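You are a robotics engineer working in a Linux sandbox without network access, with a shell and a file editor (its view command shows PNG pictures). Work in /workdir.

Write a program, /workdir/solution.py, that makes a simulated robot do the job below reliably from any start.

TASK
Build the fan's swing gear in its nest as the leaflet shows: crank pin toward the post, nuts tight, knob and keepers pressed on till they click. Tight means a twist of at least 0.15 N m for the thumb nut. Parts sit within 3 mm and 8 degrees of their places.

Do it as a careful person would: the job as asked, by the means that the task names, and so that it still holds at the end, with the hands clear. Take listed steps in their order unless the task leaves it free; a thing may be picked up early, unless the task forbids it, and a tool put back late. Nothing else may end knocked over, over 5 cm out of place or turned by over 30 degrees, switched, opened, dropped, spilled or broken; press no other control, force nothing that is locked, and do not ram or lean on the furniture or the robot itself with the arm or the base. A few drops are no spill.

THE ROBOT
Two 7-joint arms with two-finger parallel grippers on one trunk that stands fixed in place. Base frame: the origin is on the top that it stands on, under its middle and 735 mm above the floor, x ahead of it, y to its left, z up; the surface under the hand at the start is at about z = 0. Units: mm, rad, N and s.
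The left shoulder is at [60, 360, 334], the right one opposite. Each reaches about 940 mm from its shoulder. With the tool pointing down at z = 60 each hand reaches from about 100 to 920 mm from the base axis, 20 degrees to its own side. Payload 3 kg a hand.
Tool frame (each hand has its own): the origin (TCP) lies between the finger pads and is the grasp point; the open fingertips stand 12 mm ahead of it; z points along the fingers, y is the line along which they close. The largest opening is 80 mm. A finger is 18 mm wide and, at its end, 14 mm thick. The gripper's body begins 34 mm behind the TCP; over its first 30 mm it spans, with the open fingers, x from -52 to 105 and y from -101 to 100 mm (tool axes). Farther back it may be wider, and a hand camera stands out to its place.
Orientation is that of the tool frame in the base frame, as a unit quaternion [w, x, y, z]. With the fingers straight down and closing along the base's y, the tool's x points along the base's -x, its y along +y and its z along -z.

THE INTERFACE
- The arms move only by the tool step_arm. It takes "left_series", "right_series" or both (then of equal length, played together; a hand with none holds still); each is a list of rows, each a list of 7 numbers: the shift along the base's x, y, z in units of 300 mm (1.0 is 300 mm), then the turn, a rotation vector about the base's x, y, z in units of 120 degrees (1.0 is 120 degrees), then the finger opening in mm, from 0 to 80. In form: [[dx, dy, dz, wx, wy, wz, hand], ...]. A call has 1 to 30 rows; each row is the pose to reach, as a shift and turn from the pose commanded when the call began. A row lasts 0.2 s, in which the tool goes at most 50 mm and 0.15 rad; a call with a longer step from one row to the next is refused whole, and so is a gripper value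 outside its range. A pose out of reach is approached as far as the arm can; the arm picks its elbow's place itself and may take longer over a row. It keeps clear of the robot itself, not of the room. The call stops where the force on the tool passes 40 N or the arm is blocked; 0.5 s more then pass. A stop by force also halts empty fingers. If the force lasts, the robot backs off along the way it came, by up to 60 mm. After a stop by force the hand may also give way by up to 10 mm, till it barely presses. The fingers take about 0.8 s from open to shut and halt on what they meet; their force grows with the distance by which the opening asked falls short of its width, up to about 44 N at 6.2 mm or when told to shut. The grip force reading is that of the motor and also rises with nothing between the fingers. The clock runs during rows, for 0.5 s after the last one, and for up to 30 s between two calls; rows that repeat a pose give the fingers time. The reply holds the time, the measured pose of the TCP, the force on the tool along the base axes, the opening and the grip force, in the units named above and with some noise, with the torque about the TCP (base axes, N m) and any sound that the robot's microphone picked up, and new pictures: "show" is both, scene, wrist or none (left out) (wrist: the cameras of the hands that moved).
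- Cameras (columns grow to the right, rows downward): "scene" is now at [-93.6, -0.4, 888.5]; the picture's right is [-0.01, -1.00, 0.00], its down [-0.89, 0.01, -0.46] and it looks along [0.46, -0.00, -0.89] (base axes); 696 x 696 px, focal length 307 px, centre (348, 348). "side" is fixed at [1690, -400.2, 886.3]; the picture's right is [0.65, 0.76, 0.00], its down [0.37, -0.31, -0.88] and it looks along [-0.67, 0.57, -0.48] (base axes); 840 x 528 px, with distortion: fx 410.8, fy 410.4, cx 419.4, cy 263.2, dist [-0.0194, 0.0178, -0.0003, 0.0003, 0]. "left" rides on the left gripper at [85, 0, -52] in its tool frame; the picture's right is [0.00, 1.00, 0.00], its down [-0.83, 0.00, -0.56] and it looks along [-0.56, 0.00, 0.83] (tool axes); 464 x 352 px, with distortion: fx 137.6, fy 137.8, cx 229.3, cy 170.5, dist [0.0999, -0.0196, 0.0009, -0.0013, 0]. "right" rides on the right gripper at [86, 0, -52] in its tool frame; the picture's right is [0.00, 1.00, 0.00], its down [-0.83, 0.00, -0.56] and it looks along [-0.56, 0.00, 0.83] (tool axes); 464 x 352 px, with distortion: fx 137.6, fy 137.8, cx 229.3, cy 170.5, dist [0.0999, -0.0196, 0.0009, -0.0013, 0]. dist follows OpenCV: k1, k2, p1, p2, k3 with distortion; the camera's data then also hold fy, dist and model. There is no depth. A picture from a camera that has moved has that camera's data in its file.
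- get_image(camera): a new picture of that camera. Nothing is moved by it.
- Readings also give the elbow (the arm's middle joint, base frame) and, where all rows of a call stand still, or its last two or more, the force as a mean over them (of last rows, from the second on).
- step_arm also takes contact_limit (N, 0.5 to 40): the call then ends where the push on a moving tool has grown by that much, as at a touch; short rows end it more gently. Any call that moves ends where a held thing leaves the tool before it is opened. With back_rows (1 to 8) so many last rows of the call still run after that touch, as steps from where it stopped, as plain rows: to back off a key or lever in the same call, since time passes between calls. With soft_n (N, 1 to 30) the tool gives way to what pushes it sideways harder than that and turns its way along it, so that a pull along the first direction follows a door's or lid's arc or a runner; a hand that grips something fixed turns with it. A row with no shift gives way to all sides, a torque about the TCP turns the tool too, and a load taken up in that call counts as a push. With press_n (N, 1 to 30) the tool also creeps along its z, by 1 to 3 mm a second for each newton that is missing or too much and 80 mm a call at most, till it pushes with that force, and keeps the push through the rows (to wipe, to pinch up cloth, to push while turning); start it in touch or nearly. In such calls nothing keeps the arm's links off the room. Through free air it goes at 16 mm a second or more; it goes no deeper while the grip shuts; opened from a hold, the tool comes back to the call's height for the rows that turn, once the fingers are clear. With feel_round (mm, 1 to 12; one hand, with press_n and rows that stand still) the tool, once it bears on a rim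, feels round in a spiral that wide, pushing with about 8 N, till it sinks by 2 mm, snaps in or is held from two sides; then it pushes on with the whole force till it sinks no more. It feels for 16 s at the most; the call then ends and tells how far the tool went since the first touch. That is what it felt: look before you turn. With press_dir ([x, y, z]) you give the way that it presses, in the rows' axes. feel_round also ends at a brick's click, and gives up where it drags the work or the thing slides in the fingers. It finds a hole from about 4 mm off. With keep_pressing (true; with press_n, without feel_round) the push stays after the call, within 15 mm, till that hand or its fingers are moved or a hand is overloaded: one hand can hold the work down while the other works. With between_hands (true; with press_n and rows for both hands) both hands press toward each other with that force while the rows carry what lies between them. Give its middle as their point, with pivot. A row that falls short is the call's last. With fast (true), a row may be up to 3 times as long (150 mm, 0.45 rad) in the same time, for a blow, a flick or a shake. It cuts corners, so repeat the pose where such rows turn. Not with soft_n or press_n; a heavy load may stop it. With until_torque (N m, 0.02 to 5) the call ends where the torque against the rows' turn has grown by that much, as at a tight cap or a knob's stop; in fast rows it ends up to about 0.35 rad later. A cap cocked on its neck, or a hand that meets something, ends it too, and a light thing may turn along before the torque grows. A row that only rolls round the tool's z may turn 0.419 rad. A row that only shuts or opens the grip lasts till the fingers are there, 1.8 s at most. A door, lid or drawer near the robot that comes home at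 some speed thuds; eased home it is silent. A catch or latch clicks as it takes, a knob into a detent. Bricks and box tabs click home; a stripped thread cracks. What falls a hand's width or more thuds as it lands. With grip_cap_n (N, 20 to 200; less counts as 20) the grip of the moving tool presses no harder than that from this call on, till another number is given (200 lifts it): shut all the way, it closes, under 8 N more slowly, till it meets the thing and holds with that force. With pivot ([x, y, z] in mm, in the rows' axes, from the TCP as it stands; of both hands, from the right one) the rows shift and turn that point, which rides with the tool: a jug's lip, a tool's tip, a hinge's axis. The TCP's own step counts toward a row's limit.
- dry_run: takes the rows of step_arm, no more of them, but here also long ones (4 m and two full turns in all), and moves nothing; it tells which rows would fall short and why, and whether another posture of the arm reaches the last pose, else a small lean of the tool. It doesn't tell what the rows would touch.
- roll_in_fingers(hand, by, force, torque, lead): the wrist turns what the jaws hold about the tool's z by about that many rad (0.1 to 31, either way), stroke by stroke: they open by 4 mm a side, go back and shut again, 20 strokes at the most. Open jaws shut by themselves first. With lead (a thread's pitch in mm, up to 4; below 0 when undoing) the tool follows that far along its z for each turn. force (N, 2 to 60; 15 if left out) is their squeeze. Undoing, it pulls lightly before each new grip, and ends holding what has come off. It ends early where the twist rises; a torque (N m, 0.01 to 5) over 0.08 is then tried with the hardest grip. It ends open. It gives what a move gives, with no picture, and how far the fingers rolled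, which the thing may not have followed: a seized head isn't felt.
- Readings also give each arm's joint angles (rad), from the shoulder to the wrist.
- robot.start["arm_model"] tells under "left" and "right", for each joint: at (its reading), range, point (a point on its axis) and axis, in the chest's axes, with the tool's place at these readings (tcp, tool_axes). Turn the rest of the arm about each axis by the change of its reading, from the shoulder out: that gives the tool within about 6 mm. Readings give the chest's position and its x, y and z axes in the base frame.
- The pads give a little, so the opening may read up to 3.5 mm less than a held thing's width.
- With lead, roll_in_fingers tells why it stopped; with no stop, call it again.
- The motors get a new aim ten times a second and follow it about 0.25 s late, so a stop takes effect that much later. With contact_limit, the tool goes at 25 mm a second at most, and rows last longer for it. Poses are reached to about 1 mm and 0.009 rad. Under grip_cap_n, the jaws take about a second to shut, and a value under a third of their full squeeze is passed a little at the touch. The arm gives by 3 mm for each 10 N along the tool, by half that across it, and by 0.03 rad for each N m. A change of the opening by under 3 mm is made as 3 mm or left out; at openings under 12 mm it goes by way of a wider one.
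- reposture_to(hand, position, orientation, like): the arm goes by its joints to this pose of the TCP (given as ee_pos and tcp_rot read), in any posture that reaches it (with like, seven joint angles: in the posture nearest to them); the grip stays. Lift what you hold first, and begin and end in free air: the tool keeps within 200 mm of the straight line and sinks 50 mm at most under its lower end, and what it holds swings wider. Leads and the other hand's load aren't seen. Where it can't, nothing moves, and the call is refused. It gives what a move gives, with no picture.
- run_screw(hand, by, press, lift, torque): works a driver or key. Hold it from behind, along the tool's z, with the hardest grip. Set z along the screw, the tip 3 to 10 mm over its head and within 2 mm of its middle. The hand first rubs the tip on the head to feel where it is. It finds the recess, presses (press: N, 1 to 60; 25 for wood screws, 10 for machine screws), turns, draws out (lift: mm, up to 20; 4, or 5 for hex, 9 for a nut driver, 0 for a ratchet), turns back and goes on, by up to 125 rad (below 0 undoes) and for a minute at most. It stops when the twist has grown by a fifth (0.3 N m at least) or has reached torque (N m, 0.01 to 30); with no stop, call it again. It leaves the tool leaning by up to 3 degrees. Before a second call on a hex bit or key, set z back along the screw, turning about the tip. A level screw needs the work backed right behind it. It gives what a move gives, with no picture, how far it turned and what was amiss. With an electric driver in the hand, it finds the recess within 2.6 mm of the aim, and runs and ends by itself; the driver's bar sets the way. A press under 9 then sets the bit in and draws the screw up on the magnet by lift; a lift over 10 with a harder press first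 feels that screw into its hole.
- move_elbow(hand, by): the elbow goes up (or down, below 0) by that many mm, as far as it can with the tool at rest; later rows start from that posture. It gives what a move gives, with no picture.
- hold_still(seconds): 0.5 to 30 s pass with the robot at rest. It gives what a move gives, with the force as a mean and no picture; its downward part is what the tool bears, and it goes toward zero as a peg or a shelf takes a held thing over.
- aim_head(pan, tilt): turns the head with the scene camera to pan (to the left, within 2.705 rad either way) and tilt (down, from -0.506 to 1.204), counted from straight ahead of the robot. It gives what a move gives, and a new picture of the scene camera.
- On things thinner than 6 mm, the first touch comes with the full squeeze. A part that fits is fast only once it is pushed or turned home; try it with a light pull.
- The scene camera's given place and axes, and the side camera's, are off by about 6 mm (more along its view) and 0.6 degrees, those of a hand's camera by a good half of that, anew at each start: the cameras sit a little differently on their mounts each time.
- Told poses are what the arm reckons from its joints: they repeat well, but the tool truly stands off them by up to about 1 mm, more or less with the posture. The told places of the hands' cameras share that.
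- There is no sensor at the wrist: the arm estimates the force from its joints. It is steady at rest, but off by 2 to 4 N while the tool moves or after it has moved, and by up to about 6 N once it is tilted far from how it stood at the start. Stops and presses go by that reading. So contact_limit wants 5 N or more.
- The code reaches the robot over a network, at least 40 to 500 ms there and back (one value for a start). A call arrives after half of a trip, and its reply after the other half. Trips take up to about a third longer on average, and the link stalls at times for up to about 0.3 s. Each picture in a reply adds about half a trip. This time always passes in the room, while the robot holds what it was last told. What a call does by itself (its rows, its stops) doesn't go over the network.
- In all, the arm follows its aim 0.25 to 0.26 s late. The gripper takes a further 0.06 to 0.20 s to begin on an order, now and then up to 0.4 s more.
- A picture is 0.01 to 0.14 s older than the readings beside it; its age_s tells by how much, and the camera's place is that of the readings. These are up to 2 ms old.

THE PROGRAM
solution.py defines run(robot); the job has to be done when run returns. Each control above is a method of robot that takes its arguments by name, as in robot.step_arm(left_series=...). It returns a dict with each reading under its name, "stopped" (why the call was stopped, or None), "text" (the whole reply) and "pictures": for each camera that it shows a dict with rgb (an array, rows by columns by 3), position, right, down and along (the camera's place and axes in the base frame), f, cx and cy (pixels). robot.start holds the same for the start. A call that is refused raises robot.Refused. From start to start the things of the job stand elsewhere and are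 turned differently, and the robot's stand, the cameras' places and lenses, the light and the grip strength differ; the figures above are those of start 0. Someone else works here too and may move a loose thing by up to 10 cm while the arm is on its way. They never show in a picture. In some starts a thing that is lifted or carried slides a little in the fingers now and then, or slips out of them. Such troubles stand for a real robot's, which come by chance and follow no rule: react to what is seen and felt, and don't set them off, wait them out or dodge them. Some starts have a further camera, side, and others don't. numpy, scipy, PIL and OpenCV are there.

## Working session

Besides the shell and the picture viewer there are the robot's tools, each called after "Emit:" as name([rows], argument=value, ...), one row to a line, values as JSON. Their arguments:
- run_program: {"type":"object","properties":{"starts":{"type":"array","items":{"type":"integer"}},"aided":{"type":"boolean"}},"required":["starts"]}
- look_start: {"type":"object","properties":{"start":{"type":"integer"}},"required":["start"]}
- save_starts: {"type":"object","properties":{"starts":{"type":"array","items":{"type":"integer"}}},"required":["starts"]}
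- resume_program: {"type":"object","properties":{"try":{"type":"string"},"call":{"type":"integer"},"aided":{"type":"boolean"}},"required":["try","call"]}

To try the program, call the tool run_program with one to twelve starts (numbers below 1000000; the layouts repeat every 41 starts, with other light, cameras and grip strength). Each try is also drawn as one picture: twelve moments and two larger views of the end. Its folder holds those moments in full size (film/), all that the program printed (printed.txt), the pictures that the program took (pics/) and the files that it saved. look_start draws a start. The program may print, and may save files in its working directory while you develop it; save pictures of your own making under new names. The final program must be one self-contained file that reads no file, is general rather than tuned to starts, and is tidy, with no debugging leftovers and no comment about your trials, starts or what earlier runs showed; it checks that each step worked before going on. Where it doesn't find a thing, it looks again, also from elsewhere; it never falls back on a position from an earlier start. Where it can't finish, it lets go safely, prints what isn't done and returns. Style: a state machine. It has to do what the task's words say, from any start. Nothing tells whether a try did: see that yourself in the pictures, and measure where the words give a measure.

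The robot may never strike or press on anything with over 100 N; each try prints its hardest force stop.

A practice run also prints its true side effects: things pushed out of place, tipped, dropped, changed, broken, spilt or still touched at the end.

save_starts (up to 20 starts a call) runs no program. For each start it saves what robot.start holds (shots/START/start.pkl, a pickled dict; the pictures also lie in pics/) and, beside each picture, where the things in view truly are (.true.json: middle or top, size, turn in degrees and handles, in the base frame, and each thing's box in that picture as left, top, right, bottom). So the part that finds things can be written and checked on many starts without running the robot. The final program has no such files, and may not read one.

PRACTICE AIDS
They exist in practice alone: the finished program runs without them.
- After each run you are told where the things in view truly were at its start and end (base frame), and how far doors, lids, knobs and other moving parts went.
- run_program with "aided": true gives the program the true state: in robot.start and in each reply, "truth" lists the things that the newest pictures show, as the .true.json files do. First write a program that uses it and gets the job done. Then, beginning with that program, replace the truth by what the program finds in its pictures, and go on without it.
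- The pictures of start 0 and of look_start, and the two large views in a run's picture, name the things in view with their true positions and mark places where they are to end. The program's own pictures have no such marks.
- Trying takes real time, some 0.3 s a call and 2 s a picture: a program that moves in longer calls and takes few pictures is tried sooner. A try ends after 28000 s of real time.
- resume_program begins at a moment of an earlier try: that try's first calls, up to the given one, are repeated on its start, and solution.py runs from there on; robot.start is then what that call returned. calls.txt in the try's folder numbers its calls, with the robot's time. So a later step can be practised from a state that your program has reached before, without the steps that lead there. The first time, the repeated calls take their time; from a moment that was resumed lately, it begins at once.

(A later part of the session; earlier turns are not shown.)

```bash
cd /workdir && cat src/50_vision.py src/60_cell.py
```

```text
# ---------------------------------------------------------------- pictures

def nudge(x):
    """A small change of pose from a shift in mm and a turn in rad."""
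    return Pose(x[:3], rot_vec(x[3:6]))


def camera_pose(data):
    axes = np.stack([data['right'], data['down'], data['along']], 1)
    return Pose(data['position'], Rotation.from_matrix(axes).as_matrix())


def ramp(x, low, high):
    return np.clip((x - low) / (high - low), 0, 1)


# How much a pixel has of a colour, from its log(red / green) and log(blue / green) less those of the board.
TINTS = {'grey': lambda r, b: ramp(0.35 * b - r, 0, 0.2) * ramp(0.35 * b - r, 0.5, 0.36),
         'red': lambda r, b: ramp(r + 0.25 * b, 0.25, 0.55),
         'green': lambda r, b: ramp(-r, 0.2, 0.5) * ramp(b, 0.35, 0.15),
         'blue': lambda r, b: ramp(b, 0.35, 0.6),
         'brass': lambda r, b: ramp(-b, 0.15, 0.55) * ramp(r, -0.25, -0.05)}


class Lens:
    """A hand camera: where it is told to sit on the tool, and the correction found for that."""

    def __init__(self, data, tool):
        self.on_tool = tool.inv() @ camera_pose(data)
        self.correction = Pose()
        self.board_chroma = np.zeros(2)


class Picture:
    """A hand camera's picture, with the tool pose and the opening at which it was taken.

    view: the hand, posture and pose from which to take it again. before: the picture that this one repeats.
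    """

    view = before = None

    def __init__(self, data, lens, opening):
        self.data, self.lens, self.opening = data, lens, opening
        self.rgb = np.asarray(data['rgb'], np.float32)
        self.told = camera_pose(data)
        self.tool = self.told @ lens.on_tool.inv()

    @property
    def camera(self):
        return self.told @ self.lens.correction

    def pixels(self, seen):
        """Pixels of points in the camera's frame."""
        data = self.data
        depth = np.maximum(seen[..., 2], 1e-3)
        x, y = np.clip(seen[..., 0] / depth, -2, 2), np.clip(seen[..., 1] / depth, -2, 2)
        k1, k2, p1, p2, k3 = data.get('dist', np.zeros(5))
        r2 = np.minimum(x * x + y * y, 4.5)
        radial = 1 + r2 * (k1 + r2 * (k2 + r2 * k3))
        u = x * radial + 2 * p1 * x * y + p2 * (r2 + 2 * x * x)
        v = y * radial + p1 * (r2 + 2 * y * y) + 2 * p2 * x * y
        return np.stack([data['cx'] + data['f'] * u, data['cy'] + data.get('fy', data['f']) * v], -1)

    def project(self, points):
        return self.pixels(self.camera.inv()(points))

    def cast(self, pixels, height):
        """The points at a height that the pixels look at."""
        data, camera = self.data, self.camera
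        matrix = np.array([[data['f'], 0, data['cx']], [0, data.get('fy', data['f']), data['cy']], [0, 0, 1]])
        flat = cv2.undistortPoints(np.reshape(pixels, (-1, 1, 2)).astype(float), matrix, vec(*data['dist']))[:, 0]
        rays = np.c_[flat, np.ones(len(flat))] @ camera.R.T
        return camera.p + rays * (height - camera.p[2]) / np.minimum(rays[:, 2:], -0.02)

    def sample(self, pixels, image=None):
        image = self.rgb if image is None else image
        flat = pixels.reshape(-1, pixels.shape[-2], 2).astype(np.float32)
        values = cv2.remap(image, flat, None, cv2.INTER_CUBIC, borderMode=cv2.BORDER_REPLICATE)
        return values.reshape(pixels.shape[:-1] + image.shape[2:])

    def brightness(self, points):
        return np.median(self.sample(self.project(points)))

    @cached_property
    def usable(self):
        """The pixels that show neither the gripper nor the picture's rim."""
        mask = np.zeros(self.rgb.shape[:2], np.uint8)
        for box in hand_solids(self.opening)[3:]:
            hull = cv2.convexHull(self.project(self.tool(box.grid(8))).round().astype(np.int32))
            cv2.fillConvexPoly(mask, hull, 1)
        mask[int(self.project(self.tool((20, 0, -34)))[1]) - 4:] = 1
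        mask[[0, -1]] = mask[:, [0, -1]] = 1
        return cv2.dilate(mask, np.ones((5, 5), np.uint8)) == 0

    def indices(self, pixels):
        rows, columns = self.rgb.shape[:2]
        whole = np.clip(pixels, 0, (columns - 1, rows - 1)).round().astype(int)
        return whole[..., 1], whole[..., 0]

    def shows(self, pixels):
        return self.usable[self.indices(pixels)]

    @cached_property
    def chroma(self):
        logs = np.log(cv2.GaussianBlur(self.rgb, (0, 0), 0.6) + 4)
        return logs[..., ::2] - logs[..., 1:2]

    def tint(self, colour):
        return TINTS[colour](*np.moveaxis(self.chroma - self.lens.board_chroma, -1, 0)).astype(np.float32)

    def changes(self, height):
        """How much each pixel differs from the picture before, for things at about a height."""
        rows, columns = self.rgb.shape[:2]
        points = self.cast(np.mgrid[:rows, :columns][::-1].transpose(1, 2, 0), height)
        old = self.before.sample(self.before.project(points).reshape(rows, columns, 2))
        new, old = (np.log(cv2.GaussianBlur(rgb, (0, 0), 0.8).clip(0) + 15) for rgb in (self.rgb, old))
        return ramp(contrast(new - old), 0.06, 0.2)

    def silhouette(self, *bodies, holes=True):
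        """The pixels that some bodies cover."""
        mask = np.zeros(self.rgb.shape[:2], np.uint8)
        for body in bodies:
            to_camera = self.camera.inv() @ body.pose
            for solid in body.shape.solids:
                openings = peepholes(solid, to_camera.inv().p) if holes else ()
                loops = [to_camera(loop) for loop in (solid.hull, *openings)]
                loops = [self.pixels(loop[loop[:, 2] > 2]) for loop in loops]
                cv2.fillPoly(mask, [cv2.convexHull(np.int32(8 * loop)) for loop in loops if len(loop)], 1, shift=3)
        return mask

    def shadow_of(self, bodies):
        """The pixels in which large bodies hide the table."""
        rows, columns = self.rgb.shape[:2]
        ground = self.cast(np.mgrid[2:rows:4, 2:columns:4][::-1].transpose(1, 2, 0), 0.0)
        hidden = np.any([body.hides(ground, self.camera.p) for body in bodies], 0)
        coarse = np.uint8(hidden).reshape(-1, (columns + 1) // 4)
        return cv2.resize(coarse, (columns, rows), interpolation=cv2.INTER_NEAREST)

    def visible_edges(self, body, others=()):
        """Points and tangents, in the body's frame, of the edges that this picture shows of it."""
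        eye = self.camera.p
        points, tangents = body.shape.edges(body.pose.inv()(eye))
        world = body.pose(points)
        keep = self.shows(self.project(world))
        for blocker in (body, *others):
            keep[keep] = ~blocker.hides(world[keep], eye)
        return points[keep], tangents[keep]

    @cached_property
    def edge_maps(self):
        """For eight directions, how clearly an edge runs that way at or next to each pixel."""
        smooth = cv2.GaussianBlur(self.rgb, (0, 0), 0.6)
        du, dv = (cv2.Sobel(smooth, cv2.CV_32F, *order, ksize=1) for order in ((1, 0), (0, 1)))
        across = [contrast(dv * np.cos(a) - du * np.sin(a)) for a in np.arange(8) * np.pi / 8]
        maps = [np.clip((across[i] - across[(i + 4) % 8] - 3) / 12, 0, 1).astype(np.float32) for i in range(8)]
        return np.array([(cv2.GaussianBlur(m, (0, 0), 0.8) - 0.3) * self.usable for m in maps])

    def edge_scores(self, points, tangents, shifts):
        """How well model edges, given in the base frame, meet the picture's edges for each shift."""
        scores = []
        for some in np.array_split(shifts, len(shifts) * len(points) // 300000 + 1):
            pixels = self.project(points + some[:, None])
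            along = self.project(points + 0.5 * tangents + some[:, None]) - pixels
            direction = np.round(np.arctan2(along[..., 1], along[..., 0]) * 8 / np.pi).astype(int) % 8
            scores.append(self.edge_maps[(direction, *self.indices(pixels))].sum(1))
        return np.concatenate(scores)

    def edge_match(self, body, shifts, others=(), every=1):
        points, tangents = self.visible_edges(body, others)
        return self.edge_scores(body.pose(points[::every]), tangents[::every] @ body.pose.R.T, shifts)

    def find_edges(self, pixels, normals, reach):
        """How far along its normal each pixel is from an edge, and how distinct that edge is."""
        steps = np.arange(-reach - 1.5, reach + 1.6, 0.5)
        line = pixels[:, None] + steps[:, None] * normals[:, None]
        sideways = normals[:, None, ::-1] * (1, -1)
        profile = np.mean([self.sample(line + s * sideways) for s in (-1, 0, 1)], 0)
        strength = contrast(profile[:, 2:] - profile[:, :-2])
        left, middle, right = strength[:, :-2], strength[:, 1:-1], strength[:, 2:]
        steps = steps[2:-2]
        score = np.where((middle >= left) & (middle > right), middle, 0) * np.exp(-0.7 * (steps / reach) ** 2)
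        rows, best = np.arange(len(pixels)), score.argmax(1)
        left, middle, right = left[rows, best], middle[rows, best], right[rows, best]
        offset = steps[best] + 0.25 * np.clip((left - right) / np.minimum(left + right - 2 * middle, -1e-6), -1, 1)
        return offset, np.where(score[rows, best] > 0, np.clip((middle - 4) / 10, 0, 1), 0)


def contrast(slope):
    """The size of a colour difference, with changes of hue counted more than those of brightness."""
    hue = slope - slope.mean(-1, keepdims=True)
    return np.sqrt((slope ** 2).mean(-1) + 3 * (hue ** 2).mean(-1))


def lattice(x, y, z, step):
    """Shifts up to x, y and z either way."""
    axes = [np.arange(-(size // step), size // step + 1) * step for size in (x, y, z)]
    return np.stack(np.meshgrid(*axes), -1).reshape(-1, 3).astype(float)


def normals_of(pixels_of, points, tangents):
    along = unit(pixels_of(points + 0.2 * tangents) - pixels_of(points - 0.2 * tangents))
    return along[:, ::-1] * (1, -1)


def fit_edges(views, spread, reaches=(5, 3.5, 2.5, 1.5, 1.5)):
    """Fits parameters, starting from zero, so that model edges lie on the pictures' edges.

    A view is (picture, points, tangents, place): place(x) is the model's pose in the camera's frame.
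    spread is how far each parameter is expected to be off. Returns the parameters and the share of the
    model's edges that was found in the pictures.
    """
    spread = np.asarray(spread, float)
    free = np.flatnonzero(spread > 0)
    x, support = np.zeros(len(spread)), 0.0
    views = [view for view in views if len(view[1])]
    for reach in reaches if views else ():
        slopes, offsets, weights = [], [], []
        for picture, points, tangents, place in views:
            pose = place(x)
            pixels = picture.pixels(pose(points))
            normals = normals_of(lambda p: picture.pixels(pose(p)), points, tangents)
            offset, weight = picture.find_edges(pixels, normals, reach)
            moved = [picture.pixels(place(x + 1e-3 * spread * (np.arange(len(x)) == i))(points)) for i in free]
            slopes.append((((np.array(moved) - pixels) * normals).sum(-1) / 1e-3).T)
            offsets.append(offset)
            weights.append(weight)
        slopes, offsets, weights = np.vstack(slopes), np.concatenate(offsets), np.concatenate(weights)
        step = np.zeros(len(free))
        for scale in (1.0, 0.6, 0.35, 0.35):
            trust = weights / (1 + ((offsets - slopes @ step) / (scale * reach)) ** 2) ** 2
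            step = np.linalg.solve(slopes.T @ (trust[:, None] * slopes) + np.eye(len(free)),
                                   slopes.T @ (trust * offsets) - x[free] / spread[free])
        x[free] += step * spread[free]
        support = float(np.mean(weights * (np.abs(offsets - slopes @ step) < 0.9)))
    return x, support


def fit_body(body, pictures, spread, others=(), axes=np.eye(3), reaches=(4, 3, 2, 1.5, 1.5)):
    """The pose at which a body best meets the pictures' edges, and the share of its edges found there.

    spread gives how far it may be shifted along, and turned about, the given axes.
    """
    def moved(x):
        return body.pose.turned(rot_vec(axes @ x[3:]), body.centre).shifted(axes @ x[:3])

    views = [(picture, *picture.visible_edges(body, others), lambda x, to=picture.camera.inv(): to @ moved(x))
             for picture in pictures]
    x, support = fit_edges(views, spread, reaches)
    return moved(x), support


# ---------------------------------------------------------------- what is where

SIGHT, CLOSE_SIGHT = rad(28), rad(10)
VIEW_HEADINGS, VIEW_LEANS = rad(np.arange(-180, 180, 15)), rad(np.arange(-35, 36, 7))
LOOK_HEIGHT, LEAST_GAP = 50.0, 1.2
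HANDY_YAW = {'left': rad(-40), 'right': rad(40)}
FOOT = Shape(Cylinder(74, 0, 400), Box((-150, 30), (-103, 103), (0, 18)), Box((-130, 0), (-85, 85), (0, 100)))
TRUNK = [Body(FOOT, Pose(SHOULDER * (1, side, 0))) for side in SIDES]
TRUNK.append(Body(Shape(Cylinder(53, 0, 70), Box((-150, 70), (-32, 32), (70, 500))), Pose()))


def unhandiness(hand, yaw):
    return 0.15 * abs(wrap(yaw - HANDY_YAW[hand]))


class Cell:
    """The robot and everything known about the table."""

    def __init__(self, robot):
        self.robot, self.reply = robot, robot.start
        self.arms = {hand: Arm(self, hand) for hand in HANDS}
        self.lenses = {hand: Lens(robot.start['pictures'][hand], self.arms[hand].tool) for hand in HANDS}
        self.board = Pose((330, 0, BOARD_TOP))
        self.case = Body(CASE, self.board)
        self.loose, self.fitted = [], []
        self.active = 'left'
        self.clicked = 0

    def note(self, reply):
        """Keeps a move's readings, and counts the parts that were heard to click on and not to pop off again."""
        self.reply = reply
        heard = str(reply.get('heard'))
        self.clicked += heard.count('snap') + heard.count('click') - heard.count('pop')
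        return reply

    def surroundings(self, points):
        """The distance to the leaflet and to the wall beside the table."""
        return np.minimum(self.leaflet().distance(points), points[..., 1] - self.board.p[1] - WALL_Y)

    def leaflet(self):
        return Body(LEAFLET, self.board @ LEAFLET_PLACE, 'any')

    def fixtures(self):
        return [Body(shape, self.board, 'wood') for shape in FIXTURES] + [Body(LABEL, self.board)]

    def rim(self):
        """The board, as it hides what lies on the table beside it."""
        return Body(BOARD, self.board.raised(-1.5))

    def scenery(self):
        return TRUNK + [self.leaflet()]

    def things(self, *but):
        return [body for body in (self.case, *self.fixtures(), *self.loose, *self.fitted) if body not in but]

    def seat_for(self, kind):
        """The next free seat for a kind of part."""
        return next(self.case.pose @ seat for wanted, seat in STEPS[len(self.fitted):] if wanted is kind)

    def ground(self, points):
        """The height of the board or table under some points."""
        on_board = (np.abs(self.board.inv()(points)[..., :2]) < (160, 420)).all(-1)
        return self.board.p[2] - BOARD_TOP * ~on_board

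    def height_of(self, body):
        """How far a body is above the ground."""
        return (body.points[:, 2] - self.ground(body.points)).min()

    def by_the_edge(self, body):
        return np.ptp(self.ground(body.points)) > 0

    def crowding(self, tool, opening, bodies, margin):
        """A cost for how near the hand comes to things on its way down to a pose; None if it would touch."""
        points = tool(hand_points(opening))
        points = points[points[:, 2] < SAFE_HEIGHT]
        if not len(points):
            return 0.0
        if min(Body(BOARD, self.board).distance(points).min(), points[:, 2].min() - self.board.p[2] + BOARD_TOP) < 0.8:
            return None
        bodies = sorted(bodies, key=lambda body: np.linalg.norm(body.centre - tool.p))
        bodies += [Body(BOARD_SIDES, self.board), self.leaflet()]
        if any(body.gap(points[::3], 2) < LEAST_GAP for body in bodies[:5]):
            return None
        swept = np.vstack([points + UP * up for up in (0, 5, 10, 16, 23, 31, 40, 50)])
        swept = swept[swept[:, 2] < SAFE_HEIGHT]
        gaps = vec(*[body.gap(swept if isinstance(body, Part) else points, 10) for body in bodies])
        return None if gaps.min() < LEAST_GAP else 1.5 * ((1 - gaps / 10) ** 2).sum() + 3 * max(margin - gaps.min(), 0)

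    def travel(self, hand, posture):
        self.active = hand
        self.arms[hand].travel(posture)

    def hover(self, point, yaws, above, opening):
        """Brings the handiest hand, fingers down, to some way above a point. Returns its pose at the point."""
        def reach(option):
            found = self.arms[option[0]].posture_for(option[1], SAFE_HEIGHT + FINGERTIP - point[2])
            return found and (found[0], (*option, found[1]))

        found = cheapest([(0.4 * (hand != self.active) + unhandiness(hand, yaw), (hand, tool_pose(point, yaw)))
                          for hand, yaw in product(HANDS, yaws)], reach)
        if found is None:
            raise Trouble(f'no hand reaches {point.round()}')
        hand, tool, posture = found[1]
        self.travel(hand, posture)
        self.arms[hand].set_opening(opening)
        self.arms[hand].come_down(tool, above, contact_limit=12)
        return tool

    def photo(self, hand):
        data = self.robot.get_image(camera=hand)['pictures'][hand]
        return Picture(data, self.lenses[hand], self.arms[hand].width)

    def viewpoint(self, hand, point, distance, yaw, lean, sight):
        """The tool pose from which the camera sees a point at the angle `sight` from the fingers' direction."""
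        tool = tool_pose((0, 0, 0), yaw, lean)
        target = self.lenses[hand].on_tool.p + distance * vec(-np.sin(sight), 0, np.cos(sight))
        return tool.shifted(point - tool(target))

    def clears(self, tool):
        """Whether the open hand stays well above everything near it."""
        points = tool(hand_points(80)[::3])
        for body in self.things():
            near = np.linalg.norm((points - body.centre)[:, :2], axis=1) < body.shape.radius + 20
            if (points[near, 2] < body.points[:, 2].max() + 15).any():
                return False
        return True

    def look_at(self, point, distance, slant, sight=SIGHT, floor=SAFE_HEIGHT, hands=HANDS, yaws=(), unlike=()):
        """Takes a picture of a point at a slant from the vertical, from another side than some earlier ones."""
        others = [body for body in self.things() + self.scenery() if body.distance(point) > 6]
        around = vec(*point[:2], self.board.p[2] - BOARD_TOP + 2) + lattice(12, 12, 0, 3)
        off_board = around[self.ground(around) < around[:, 2]]
        options = []
        for hand, heading, lean, farther in product(hands, VIEW_HEADINGS, VIEW_LEANS, range(0, 200, 15)):
            tool = self.viewpoint(hand, point, distance + farther, heading, lean, sight)
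            eye = tool(self.lenses[hand].on_tool.p)
            cost = 2 * abs(sight - lean - slant) + farther / 50 + 0.6 * (hand != self.active)
            cost += min((2 * abs(wrap(heading - yaw)) for yaw in yaws), default=unhandiness(hand, heading))
            for earlier in unlike:
                cost += 4 * max(0, 0.9 - angle_between(unit(eye - point), unit(earlier.camera.p - point)))
            if tool(hand_corners(80))[:, 2].min() >= floor:
                options.append((cost, (hand, tool, eye)))

        def reach(option):
            hand, tool, eye = option
            rise = max(SAFE_HEIGHT - tool(hand_corners(80))[:, 2].min(), 0)
            found = self.clears(tool) and self.arms[hand].posture_for(tool, rise)
            if found:
                hidden = any(body.hides(point[None] - 3 * UP, eye)[0] for body in others)
                behind_rim = self.rim().hides(off_board, eye).sum() / len(around)
                return found[0] + 3 * hidden + 15 * behind_rim, (hand, found[1], tool)

        found = cheapest(options, reach)
        if found is None:
            raise NoView(f'no view of {point.round()}')
        return self.look_from(*found[1])

    def look_from(self, hand, posture, tool, before=None):
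        self.travel(hand, posture)
        arm = self.arms[hand]
        if arm.opening < 70 or np.linalg.norm(arm.aim.p - tool.p) > 3:
            arm.come_down(tool, 0, opening=80, slack=40)
        picture = self.photo(hand)
        picture.view, picture.before = (hand, posture, tool), before
        return picture

    # -- the case, and the cameras' errors

    def find_case(self, picture):
        """Searches a picture from high above for the case. Returns whether it is there."""
        shifts, found = lattice(130, 220, 0, 3.5), []
        for yaw in rad([-12, -6, 0, 6, 12]):
            case = Body(CASE, Pose(self.board.p, rot_z(yaw)))
            scores = picture.edge_match(case, shifts, every=8)
            found.append((scores.max(), case.pose.shifted(shifts[scores.argmax()])))
        pose, support = fit_body(Body(CASE, max(found, key=lambda f: f[0])[1]), [picture], (4, 4, 0, 0, 0, 0.06))
        if support > 0.4:
            self.board = self.case.pose = pose
        return support > 0.4

    def bare_board(self, picture):
        """The chroma of the board round the case."""
        pixels = picture.project(self.board(lattice(130, 200, 0, 8)))
        return picture.chroma[picture.indices(pixels)][picture.shows(pixels)]

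    def calibrate(self, pictures):
        """Finds the case's place and each camera's error from pictures taken all round the case."""
        slopes, shifts, offsets = [], lattice(12, 12, 16, 2), []
        for picture in pictures:
            offsets.append(shifts[picture.edge_match(self.case, shifts, self.fixtures(), 5).argmax()])
            by_lens = [-picture.told.R * (picture.lens is lens) for lens in self.lenses.values()]
            slopes.append(np.hstack([np.eye(3), *by_lens]))
        prior = np.diag(1 / vec(10, 10, 0.5, 4, 4, 8, 4, 4, 8))
        x = np.linalg.lstsq(np.vstack(slopes + [prior]), np.concatenate(offsets + [np.zeros(9)]), rcond=None)[0]
        self.board = self.case.pose = self.case.pose.shifted(x[:3])
        for lens, shift in zip(self.lenses.values(), x[3:].reshape(2, 3)):
            lens.correction = lens.correction.shifted(shift)

        def place(x, picture, index):
            first = 6 + 6 * list(self.lenses.values()).index(picture.lens)
            camera = picture.told.shifted(x[18 + 3 * index:][:3]) @ picture.lens.correction @ nudge(x[first:first + 6])
            return camera.inv() @ self.case.pose @ nudge(x)

        views = [(picture, *picture.visible_edges(self.case, self.fixtures()), partial(place, picture=picture, index=i))
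                 for i, picture in enumerate(pictures)]
        spread = [2, 2, 0.5, 0, 0, 0.02] + [2, 2, 3, 0.007, 0.007, 0.007] * 2 + [0.25] * 3 * len(pictures)
        x, support = fit_edges(views, spread, (3, 2.5, 2, 1.5, 1.5, 1.5))
        self.board = self.case.pose = self.case.pose @ nudge(x)
        for lens, error in zip(self.lenses.values(), x[6:18].reshape(2, 6)):
            lens.correction = lens.correction @ nudge(error)
            lens.board_chroma = np.median(np.vstack(
                [self.bare_board(picture) for picture in pictures if picture.lens is lens]), 0)
        return support
```

```bash
cd /workdir && cat src/70_find.py src/75_scout.py
```

```text
# ---------------------------------------------------------------- finding a part and how it lies

Fit = namedtuple('Fit', 'score pose contrast support')
LOOKALIKES = {'grey': ('grey', 'green', 'blue', 'brass', 'any')}


def disc(radius):
    return cv2.getStructuringElement(cv2.MORPH_ELLIPSE, (2 * int(radius) + 1,) * 2)


def spread_directions(step):
    """Rotations that point z all over the sphere, about a step apart."""
    return [rot_z(heading) @ rot_y(tilt) for tilt in np.linspace(0, np.pi, round(np.pi / step) + 1)
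            for heading in np.linspace(0, 2 * np.pi, max(round(2 * np.pi * np.sin(tilt) / step), 1), endpoint=False)]


class Search:
    """The search for one kind of part among all that is known to stand on the table."""

    MARGIN = 120

    def __init__(self, cell, kind):
        self.cell, self.kind = cell, kind
        self.known = [*cell.things(), *cell.scenery(), cell.rim()]
        self.tint, self.padded_tint = lru_cache(self.tint), lru_cache(self.padded_tint)

    def tint(self, picture):
        """The picture in the part's colour; NaN where something known could look the same.

        In a repeated picture only that counts which has changed.
        """
        if picture.before:
            new = picture.tint(self.kind.colour) * picture.changes(self.cell.case.centre[2])
            return np.where(picture.usable, new, np.nan)
        colours = LOOKALIKES.get(self.kind.colour, (self.kind.colour, 'any'))
        unsure = picture.silhouette(*[body for body in self.cell.things() if body.colour in colours], holes=False)
        unsure |= picture.shadow_of([body for body in self.cell.scenery() if body.colour in colours])
        unsure = cv2.dilate(unsure, disc(2)) | ~picture.usable
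        if self.kind.colour != 'grey':
            unsure |= picture.rgb[..., 1] > 245
        return np.where(unsure, np.nan, picture.tint(self.kind.colour))

    # -- where

    def patches(self, picture, points, cell_size):
        """For a level grid of points, how much of a patch of the part's colour and size lies there."""
        pixels = picture.project(points)
        tint = self.tint(picture)[picture.indices(pixels)]
        tint[TABLE.distance(self.cell.board.inv()(points)) > 0] = np.nan
        filled = np.nan_to_num(tint, nan=1.0)
        patches = cv2.morphologyEx(filled, cv2.MORPH_TOPHAT, disc((0.8 * self.kind.girth + 4) / cell_size))
        middle, around = (cv2.GaussianBlur(patches * np.isfinite(tint), (0, 0), share * self.kind.girth / cell_size)
                          for share in (0.3, 1.0))
        return middle - around

    def level_grid(self, middle, size, cell_size):
        grid = lattice(size, size, 0, cell_size)
        return (middle + grid).reshape(round(len(grid) ** 0.5), -1, 3)

    def sightings(self, picture):
        """Places where a picture may show the part, each with a score."""
        eye = picture.camera.p
        points = self.level_grid(eye * (1, 1, 0) + UP * (self.cell.board.p[2] + 5), 280, 2)
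        score = self.patches(picture, points, 2) * ramp(np.linalg.norm(points - eye, axis=-1), 520, 200)
        peaks = (score == ndimage.maximum_filter(score, int(self.kind.shape.radius) + 5)) & (score > 0.12)
        return list(zip(score[peaks], points[peaks]))

    def meeting_point(self, pictures, near):
        """The point near a guess at which all pictures show a patch like the part, and its score."""
        found, size = [], 30 + self.kind.shape.radius
        for height in self.cell.ground(near + lattice(8, 8, 0, 8)).min() + np.arange(5, 75, 7):
            points = self.level_grid(near * (1, 1, 0) + UP * height, size + self.kind.girth, size / 30)
            score = np.min([self.patches(picture, points, size / 30) for picture in pictures], 0)
            score *= ramp(np.linalg.norm((points - near)[..., :2], axis=-1), size + 10, 0) ** 0.5 * (1 - height / 200)
            found.append((score.max(), points.reshape(-1, 3)[score.argmax()]))
            if len(pictures) == 1:
                break
        return max(found, key=lambda pair: pair[0])

    # -- how it lies

    def padded_tint(self, picture):
        return np.pad(np.nan_to_num(self.tint(picture), nan=0.4), self.MARGIN, constant_values=0.4)

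    def contrasts(self, picture, part, shifts):
        """For each shift, how much more of the part's colour lies inside its outline than just outside."""
        inside = picture.silhouette(part)
        if not inside.any():
            return np.zeros(len(shifts))
        x, y, w, h = cv2.boundingRect(inside)
        inside = np.pad(inside[y:y + h, x:x + w], 5)
        ring = cv2.dilate(inside, disc(3 + (w + h > 70))) - inside
        moves = picture.project(part.centre + shifts) - picture.project(part.centre)
        reach = int(min(np.abs(moves).max() + 2, self.MARGIN - 5))
        x, y = x + self.MARGIN - 5 - reach, y + self.MARGIN - 5 - reach
        window = self.padded_tint(picture)[y:y + h + 10 + 2 * reach, x:x + w + 10 + 2 * reach]
        scores = cv2.matchTemplate(window, np.float32(inside / inside.sum() - ring / ring.sum()), cv2.TM_CCORR)
        return ndimage.map_coordinates(scores, (moves + reach).T[::-1], order=1)

    def shifted_best(self, pictures, pose, shifts):
        part = Part(self.kind, pose)
        scores = np.mean([self.contrasts(picture, part, shifts) for picture in pictures], 0)
        sunk = self.cell.ground(part.centre + shifts) - part.points[:, 2].min() - shifts[:, 2]
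        scores -= 0.03 * np.maximum(sunk - 2 - BOARD_TOP * self.cell.by_the_edge(part), 0)
        return scores.max(), pose.shifted(shifts[scores.argmax()])

    def climb(self, pictures, pose, turns):
        """Turns and shifts the part for as long as its outline fits better."""
        radius = self.kind.shape.radius
        best = self.shifted_best(pictures, pose, lattice(6, 6, 6, 1) * (radius + 25) / 50)
        for turn in turns:
            for _ in range(3):
                score, pose = best
                for axis, side in product(pose.R.T[:2 + (self.kind.fits is not None)], SIDES):
                    tried = best[1].turned(rot_vec(axis * side * turn), best[1](self.kind.shape.centre))
                    best = max(best, self.shifted_best(pictures, tried, lattice(3, 3, 3, 1) * (radius + 25) / 60),
                               key=lambda pair: pair[0])
                if best[0] < score + 0.004:
                    break
        return best

    def rough_poses(self, pictures, point):
        """Poses whose outline fits: the best upright one, and the best few that lie otherwise."""
        kind, shape = self.kind, self.kind.shape
        rolls = rad(np.arange(0, 360, 20)) if kind.sides else [0.0]
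        shifts = lattice(6, 6, 4, 1) * (shape.radius + 12) / 10
        turns = [tilt @ rot_z(roll) for tilt in spread_directions(rad(45 if kind.sides else 22.5)) for roll in rolls]
        found = [self.shifted_best(pictures, Pose(point - R @ shape.centre, R), shifts) for R in turns]
        upright = max(found[:len(rolls)], key=lambda pair: pair[0])[1]
        starts = []
        for _, pose in sorted(found, key=lambda pair: -pair[0]):
            if len(starts) < 4 and all(abs(pose.axis @ other.axis) < 0.88 for other in starts):
                starts.append(pose)
        poses = [self.climb(pictures, upright, [])[1]]
        poses += [self.climb(pictures, pose, rad([12, 6, 3]))[1] for pose in starts]
        flips = [np.eye(3), rot_y(np.pi)] + [rot_z(np.pi), rot_z(np.pi) @ rot_y(np.pi)] * bool(kind.sides)
        return [pose @ Pose().turned(flip, shape.centre) for pose in poses for flip in flips]

    def edge_evidence(self, pictures, pose, shifts):
        scores = [picture.edge_match(Part(self.kind, pose), shifts, self.known) for picture in pictures]
        return np.mean(scores, 0) / len(self.kind.shape.creases[0])

    def polished(self, pictures, pose, tilt=0.08):
        """Fits the edges, starting from a rough pose."""
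        kind, nowhere = self.kind, np.zeros((1, 3))
        shifts = lattice(3, 3, 3, 1) * (kind.shape.radius + 40) / 70
        pose = pose.shifted(shifts[self.edge_evidence(pictures, pose, shifts).argmax()])
        turn = 0.08 * (kind.fits is not None or (tilt == 0 and abs(pose.axis[2]) < 0.99))
        pose, support = fit_body(Part(kind, pose), pictures, (1.5, 1.5, 1.5, tilt, tilt, turn), self.known,
                                 pose.R if tilt else np.eye(3))
        colour = self.shifted_best(pictures, pose, nowhere)[0]
        edges = self.edge_evidence(pictures, pose, nowhere)[0]
        return Fit(colour + 2 * edges + self.likelihood(Part(kind, pose), tilt == 0), pose, colour, support)

    def likelihood(self, part, resting):
        """A part is likely to rest on the ground, and cannot lie in it."""
        if self.cell.by_the_edge(part):
            return 0.12 * resting
        gap = self.cell.height_of(part)
        return 0.3 * resting * ramp(gap, 4.5, 3) - 0.3 * ramp(gap, -1.3, -3)

    def resting_poses(self, fits):
        """The poses to be expected near those that were fitted: level, lying on the ground, or in the part's holder."""
        parts = [Part(self.kind, fit.pose) for fit in fits]
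        poses = [part.pose.turned(rot_vec(np.cross(part.pose.axis, UP)), part.centre)
                 for part in parts if angle_between(part.pose.axis, UP) < rad(20)][:1]
        if self.kind is NUT:
            poses += [pose @ NUT.flip.raised(4) for pose in poses]
        for part in parts[:3]:
            pose = part.laid_down()
            if angle_between(pose.axis, part.pose.axis) < rad(12) and pose.axis[2] < 0.95:
                poses.append(pose)
        if self.kind in CAPS:
            turns = [np.eye(3), rot_y(np.pi), *(rot_z(rad(np.arange(0, 360, 20))) @ ALONG_X)]
            poses += [Pose(parts[0].centre - R @ self.kind.shape.centre, R) for R in turns]
        if self.kind.home is not None:
            holder = Part(self.kind, self.cell.board @ self.kind.home)
            poses += [holder.pose] * bool(holder.distance(parts[0].centre) < 10)
        return [Pose(pose.p, rot_z(pose.yaw)) if pose.axis[2] > 0.9 else pose for pose in poses]

    def with_pin_found(self, pictures, pose):
        """The crank turned about its axis till its pin meets the pictures."""
        pin, shifts = Shape(CRANK.shape.solids[-1]), lattice(0.5, 0.5, 0.5, 0.5)
        poses = [pose @ Pose(R=rot_z(turn)) for turn in rad(np.arange(0, 360, 6))]
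        return max(poses, key=lambda turned: sum(
            picture.edge_match(Body(pin, turned), shifts, [Part(CRANK, turned)]) for picture in pictures).max())

    def with_bore_found(self, pictures, pose):
        """A cap turned end for end, if need be, so that its bore lies where the pictures show a dark spot."""
        votes = 0.0
        for picture, (z, side) in product(pictures, ((0, -1), (self.kind.height, 1))):
            end, eye = pose([z * UP]), picture.camera.p
            facing = side * pose.axis @ unit(eye - end[0])
            if facing > 0.3 and not any(body.hides(end, eye)[0] for body in self.known):
                middle, rim = (picture.brightness(pose(circle(radius, z * UP)[0])) for radius in (1.2, 5))
                dev('    end', side, round(facing, 2), round(middle / rim, 2))  #DEV
                votes += side * facing * (middle / rim - 0.8)
        return pose if votes >= 0 else pose @ self.kind.flip

    def best_fit(self, pictures, point):
        """How the part most likely lies near a point."""
        fits = [self.polished(pictures, pose) for pose in self.rough_poses(pictures, point)]
        fits.sort(key=lambda fit: -fit.score)
        resting = [self.polished(pictures, pose, 0) for pose in self.resting_poses(fits)]
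        fit = max(fits[:1] + resting, key=lambda fit: fit.score)
        if self.kind is CRANK:
            fit = self.polished(pictures, self.with_pin_found(pictures, fit.pose), 0.03 * (fit.pose.axis[2] < 0.9999))
        if self.kind in CAPS:
            fit = fit._replace(pose=self.with_bore_found(pictures, fit.pose))
        if self.kind.two_ended and fit.pose.axis[2] < 0:
            fit = fit._replace(pose=fit.pose @ self.kind.flip)
        return fit


# ---------------------------------------------------------------- keeping a map of the loose parts

# Large parts come first, so that no small one is seen in a corner of them.
SEARCH_ORDER = [LID, CRANK, SHAFT, LINK, SPINDLE, IDLER, WORM_GEAR, NUT, AXLE, KEEPER, KNOB, SPRING]
NEAR_SPOTS = [(70, 330), (70, 120), (70, -180), (70, -380), (-130, -170), (-130, -400)]
FAR_SPOTS = [(0, -560), (-280, -130), (-280, 130), (-130, 100), (-130, 330), (0, 470)]
# Thin, shiny parts show less of their colour.
LEAST_CONTRAST = {SPRING: 0.27, SPINDLE: 0.35, AXLE: 0.35, SHAFT: 0.4}
# Deep in the case few edges show, while the bare spindle already has many of the spring's.
LEAST_SUPPORT = {SPINDLE: 0.3, WORM_GEAR: 0.18, SPRING: 0.49}


class Scout:
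    """Finds the parts that are not on the map, and checks those that are."""

    def __init__(self, cell):
        self.cell = cell
        self.random = np.random.default_rng(0)
        self.case_pictures = []

    def missing(self):
        wanted = Counter(kind for kind, _ in STEPS)
        wanted.subtract(part.kind for part in self.cell.loose + self.cell.fitted)
        return [kind for kind in SEARCH_ORDER for _ in range(wanted[kind])]

    def close_up(self, kind, point, earlier, yaws=()):
        """One more picture of a place, with the hand above any part whose place is not known."""
        floor = max([LOOK_HEIGHT] + [BOARD_TOP + 15 + other.height for other in self.missing()])
        distance = max(80, 2.2 * kind.shape.radius + 30)
        slant = rad(45 if earlier else 10)
        return self.cell.look_at(point, distance, slant, CLOSE_SIGHT, floor, yaws=yaws, unlike=earlier)

    def near(self, part):
        """Where close pictures show a part, within some mm of its place on the map, and how clearly (0: not at all)."""
        pictures, others = [], self.cell.things(part)
        shifts, spread = lattice(3, 3, 8, 1) + 4 * UP, (1, 1, 1, 0.03, 0.03, 0.03 * (part.kind.fits is not None))
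        for _ in range(3):
            pictures.append(self.close_up(part.kind, part.centre, pictures))
            if len(pictures) > 1:
                shift = shifts[sum(picture.edge_match(part, shifts, others, 2) for picture in pictures).argmax()]
                fits = [fit_body(Part(part.kind, pose), pictures, spread, others, reaches=(2.5, 2, 1.5, 1.5))
                        for pose in (part.pose, part.pose.shifted(shift))]
                pose, support = fits[int(fits[1][1] > fits[0][1] + 0.03)]
                found = Part(part.kind, pose)
                dev('  near seat', found.centre - part.centre, np.degrees(rot_log(pose.R @ part.pose.R.T)), round(support, 2), 'TRUE', [(t[0] - part.centre, t[1:]) for t in true(pictures[-1], part.kind)])  #DEV
                tint = np.hstack([picture.tint(part.colour)[picture.silhouette(found) > 0] for picture in pictures])
                seen = support > LEAST_SUPPORT.get(part.kind, 0.4) and tint.mean() > 0.15
                dev('    tint', round(tint.mean(), 2), seen)  #DEV
                if seen and found.lies_at(part.pose):
                    self.case_pictures = pictures
                    break
        return found, support * seen

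    def settled(self, part):
        """A part that all but lies on the ground is laid on it. A round one that has fallen has its y made level."""
        if part.pose.axis[2] < 0.95 and angle_between(part.laid_down().axis, part.pose.axis) < rad(6):
            part.pose = part.laid_down()
        if part.kind.fits is None and abs(part.pose.axis[2]) < 0.999:
            part.pose = part.pose @ Pose(R=rot_z(np.arctan2(part.pose.R[2, 1], part.pose.R[2, 0])))
        gap = self.cell.height_of(part)
        if abs(gap) < 2.5:
            part.pose = part.pose.raised(-gap)
        return part

    def inspect(self, kind, point):
        """Looks closely at a place, and maps the part if it is there. Returns whether it is.

        A cap looks much the same from all sides, so it always gets a third look, end on if it lies.
        """
        search, pictures, yaws = Search(self.cell, kind), [], ()
        for _ in range(3):
            pictures.append(self.close_up(kind, point, pictures, yaws))
            score, point = search.meeting_point(pictures[-2:], point)
            dev('  inspect', kind.name, point, round(score, 2))  #DEV
            if score < 0.1:
                return False
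            if len(pictures) > 1:
                fit = search.best_fit(pictures, point)
                dev('  fit', kind.name, Part(kind, fit.pose).centre, fit.pose.axis, round(np.degrees(fit.pose.yaw)), np.round(fit[::2] + fit[3:], 2), true(pictures[-1], kind))  #DEV
                if kind in CAPS and len(pictures) < 3:
                    x, y, z = fit.pose.axis
                    yaws = np.arctan2(y, x) + vec(0, np.pi) if abs(z) < 0.7 else ()
                elif self.maps(kind, fit):
                    return True
        return False

    def maps(self, kind, fit):
        """Puts a part on the map if it was fitted well enough. Returns whether it was."""
        good = fit.contrast > LEAST_CONTRAST.get(kind, 0.5) and fit.support > 0.35 and fit.score > 0.75
        if good:
            self.cell.loose.append(self.settled(Part(kind, fit.pose)))
        return good

    def search_case(self, kind):
        """Looks for a part that has fallen on the case, by what has changed since the last one was fitted."""
        cell, search = self.cell, Search(self.cell, kind)
        pictures = [cell.look_from(*picture.view, picture) for picture in self.case_pictures]
        score, point = max((search.meeting_point(pictures, cell.board((0, y, 0))) for y in (-70, -10, 50)),
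                           key=lambda pair: pair[0])
        dev('  on case', kind.name, point, round(score, 2), [(p.n, p.before.n) for p in pictures], true(pictures[-1], kind))  #DEV
        if score > 0.1:
            fit = search.best_fit(pictures, point)
            dev('  fit on case', kind.name, Part(kind, fit.pose).centre, fit.pose.axis, round(np.degrees(fit.pose.yaw)), np.round(fit[::2] + fit[3:], 2))  #DEV
            self.maps(kind, fit)

    def follow_up(self, kind, views, rejected):
        """Inspects the likeliest places at which some pictures show a kind of part."""
        search, tries = Search(self.cell, kind), 0
        sightings = [seen for view in views for seen in search.sightings(view)]
        for _, point in sorted(sightings, key=lambda seen: -seen[0]):
            if tries < 3 and all(np.linalg.norm(point - old) > 30 for old in rejected):
                dev('  sighting', kind.name, point, round(_, 2))  #DEV
                tries += 1
                try:
                    if self.inspect(kind, point):
                        return
                except NoView:
                    pass
                rejected.append(point)

    def survey(self, around=None):
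        """Looks over the table in widening rounds till no part is missing, first round a point if one is given."""
        cell, rejected = self.cell, defaultdict(list)
        rounds = [[cell.board((*spot, 0)) for spot in spots] for spots in (NEAR_SPOTS, FAR_SPOTS, NEAR_SPOTS)]
        if around is not None:
            rounds.insert(0, [vec(*around[:2], cell.board.p[2])])
        for spots in rounds:
            if self.missing():
                views = [cell.look_at(spot + self.random.normal(0, 10, 3) * (1, 1, 0), 150, rad(28)) for spot in spots]
                for kind in self.missing():
                    self.follow_up(kind, views, rejected[kind])
                if around is not None and spots is rounds[0]:
                    for kind in self.missing():
                        self.search_case(kind)
```

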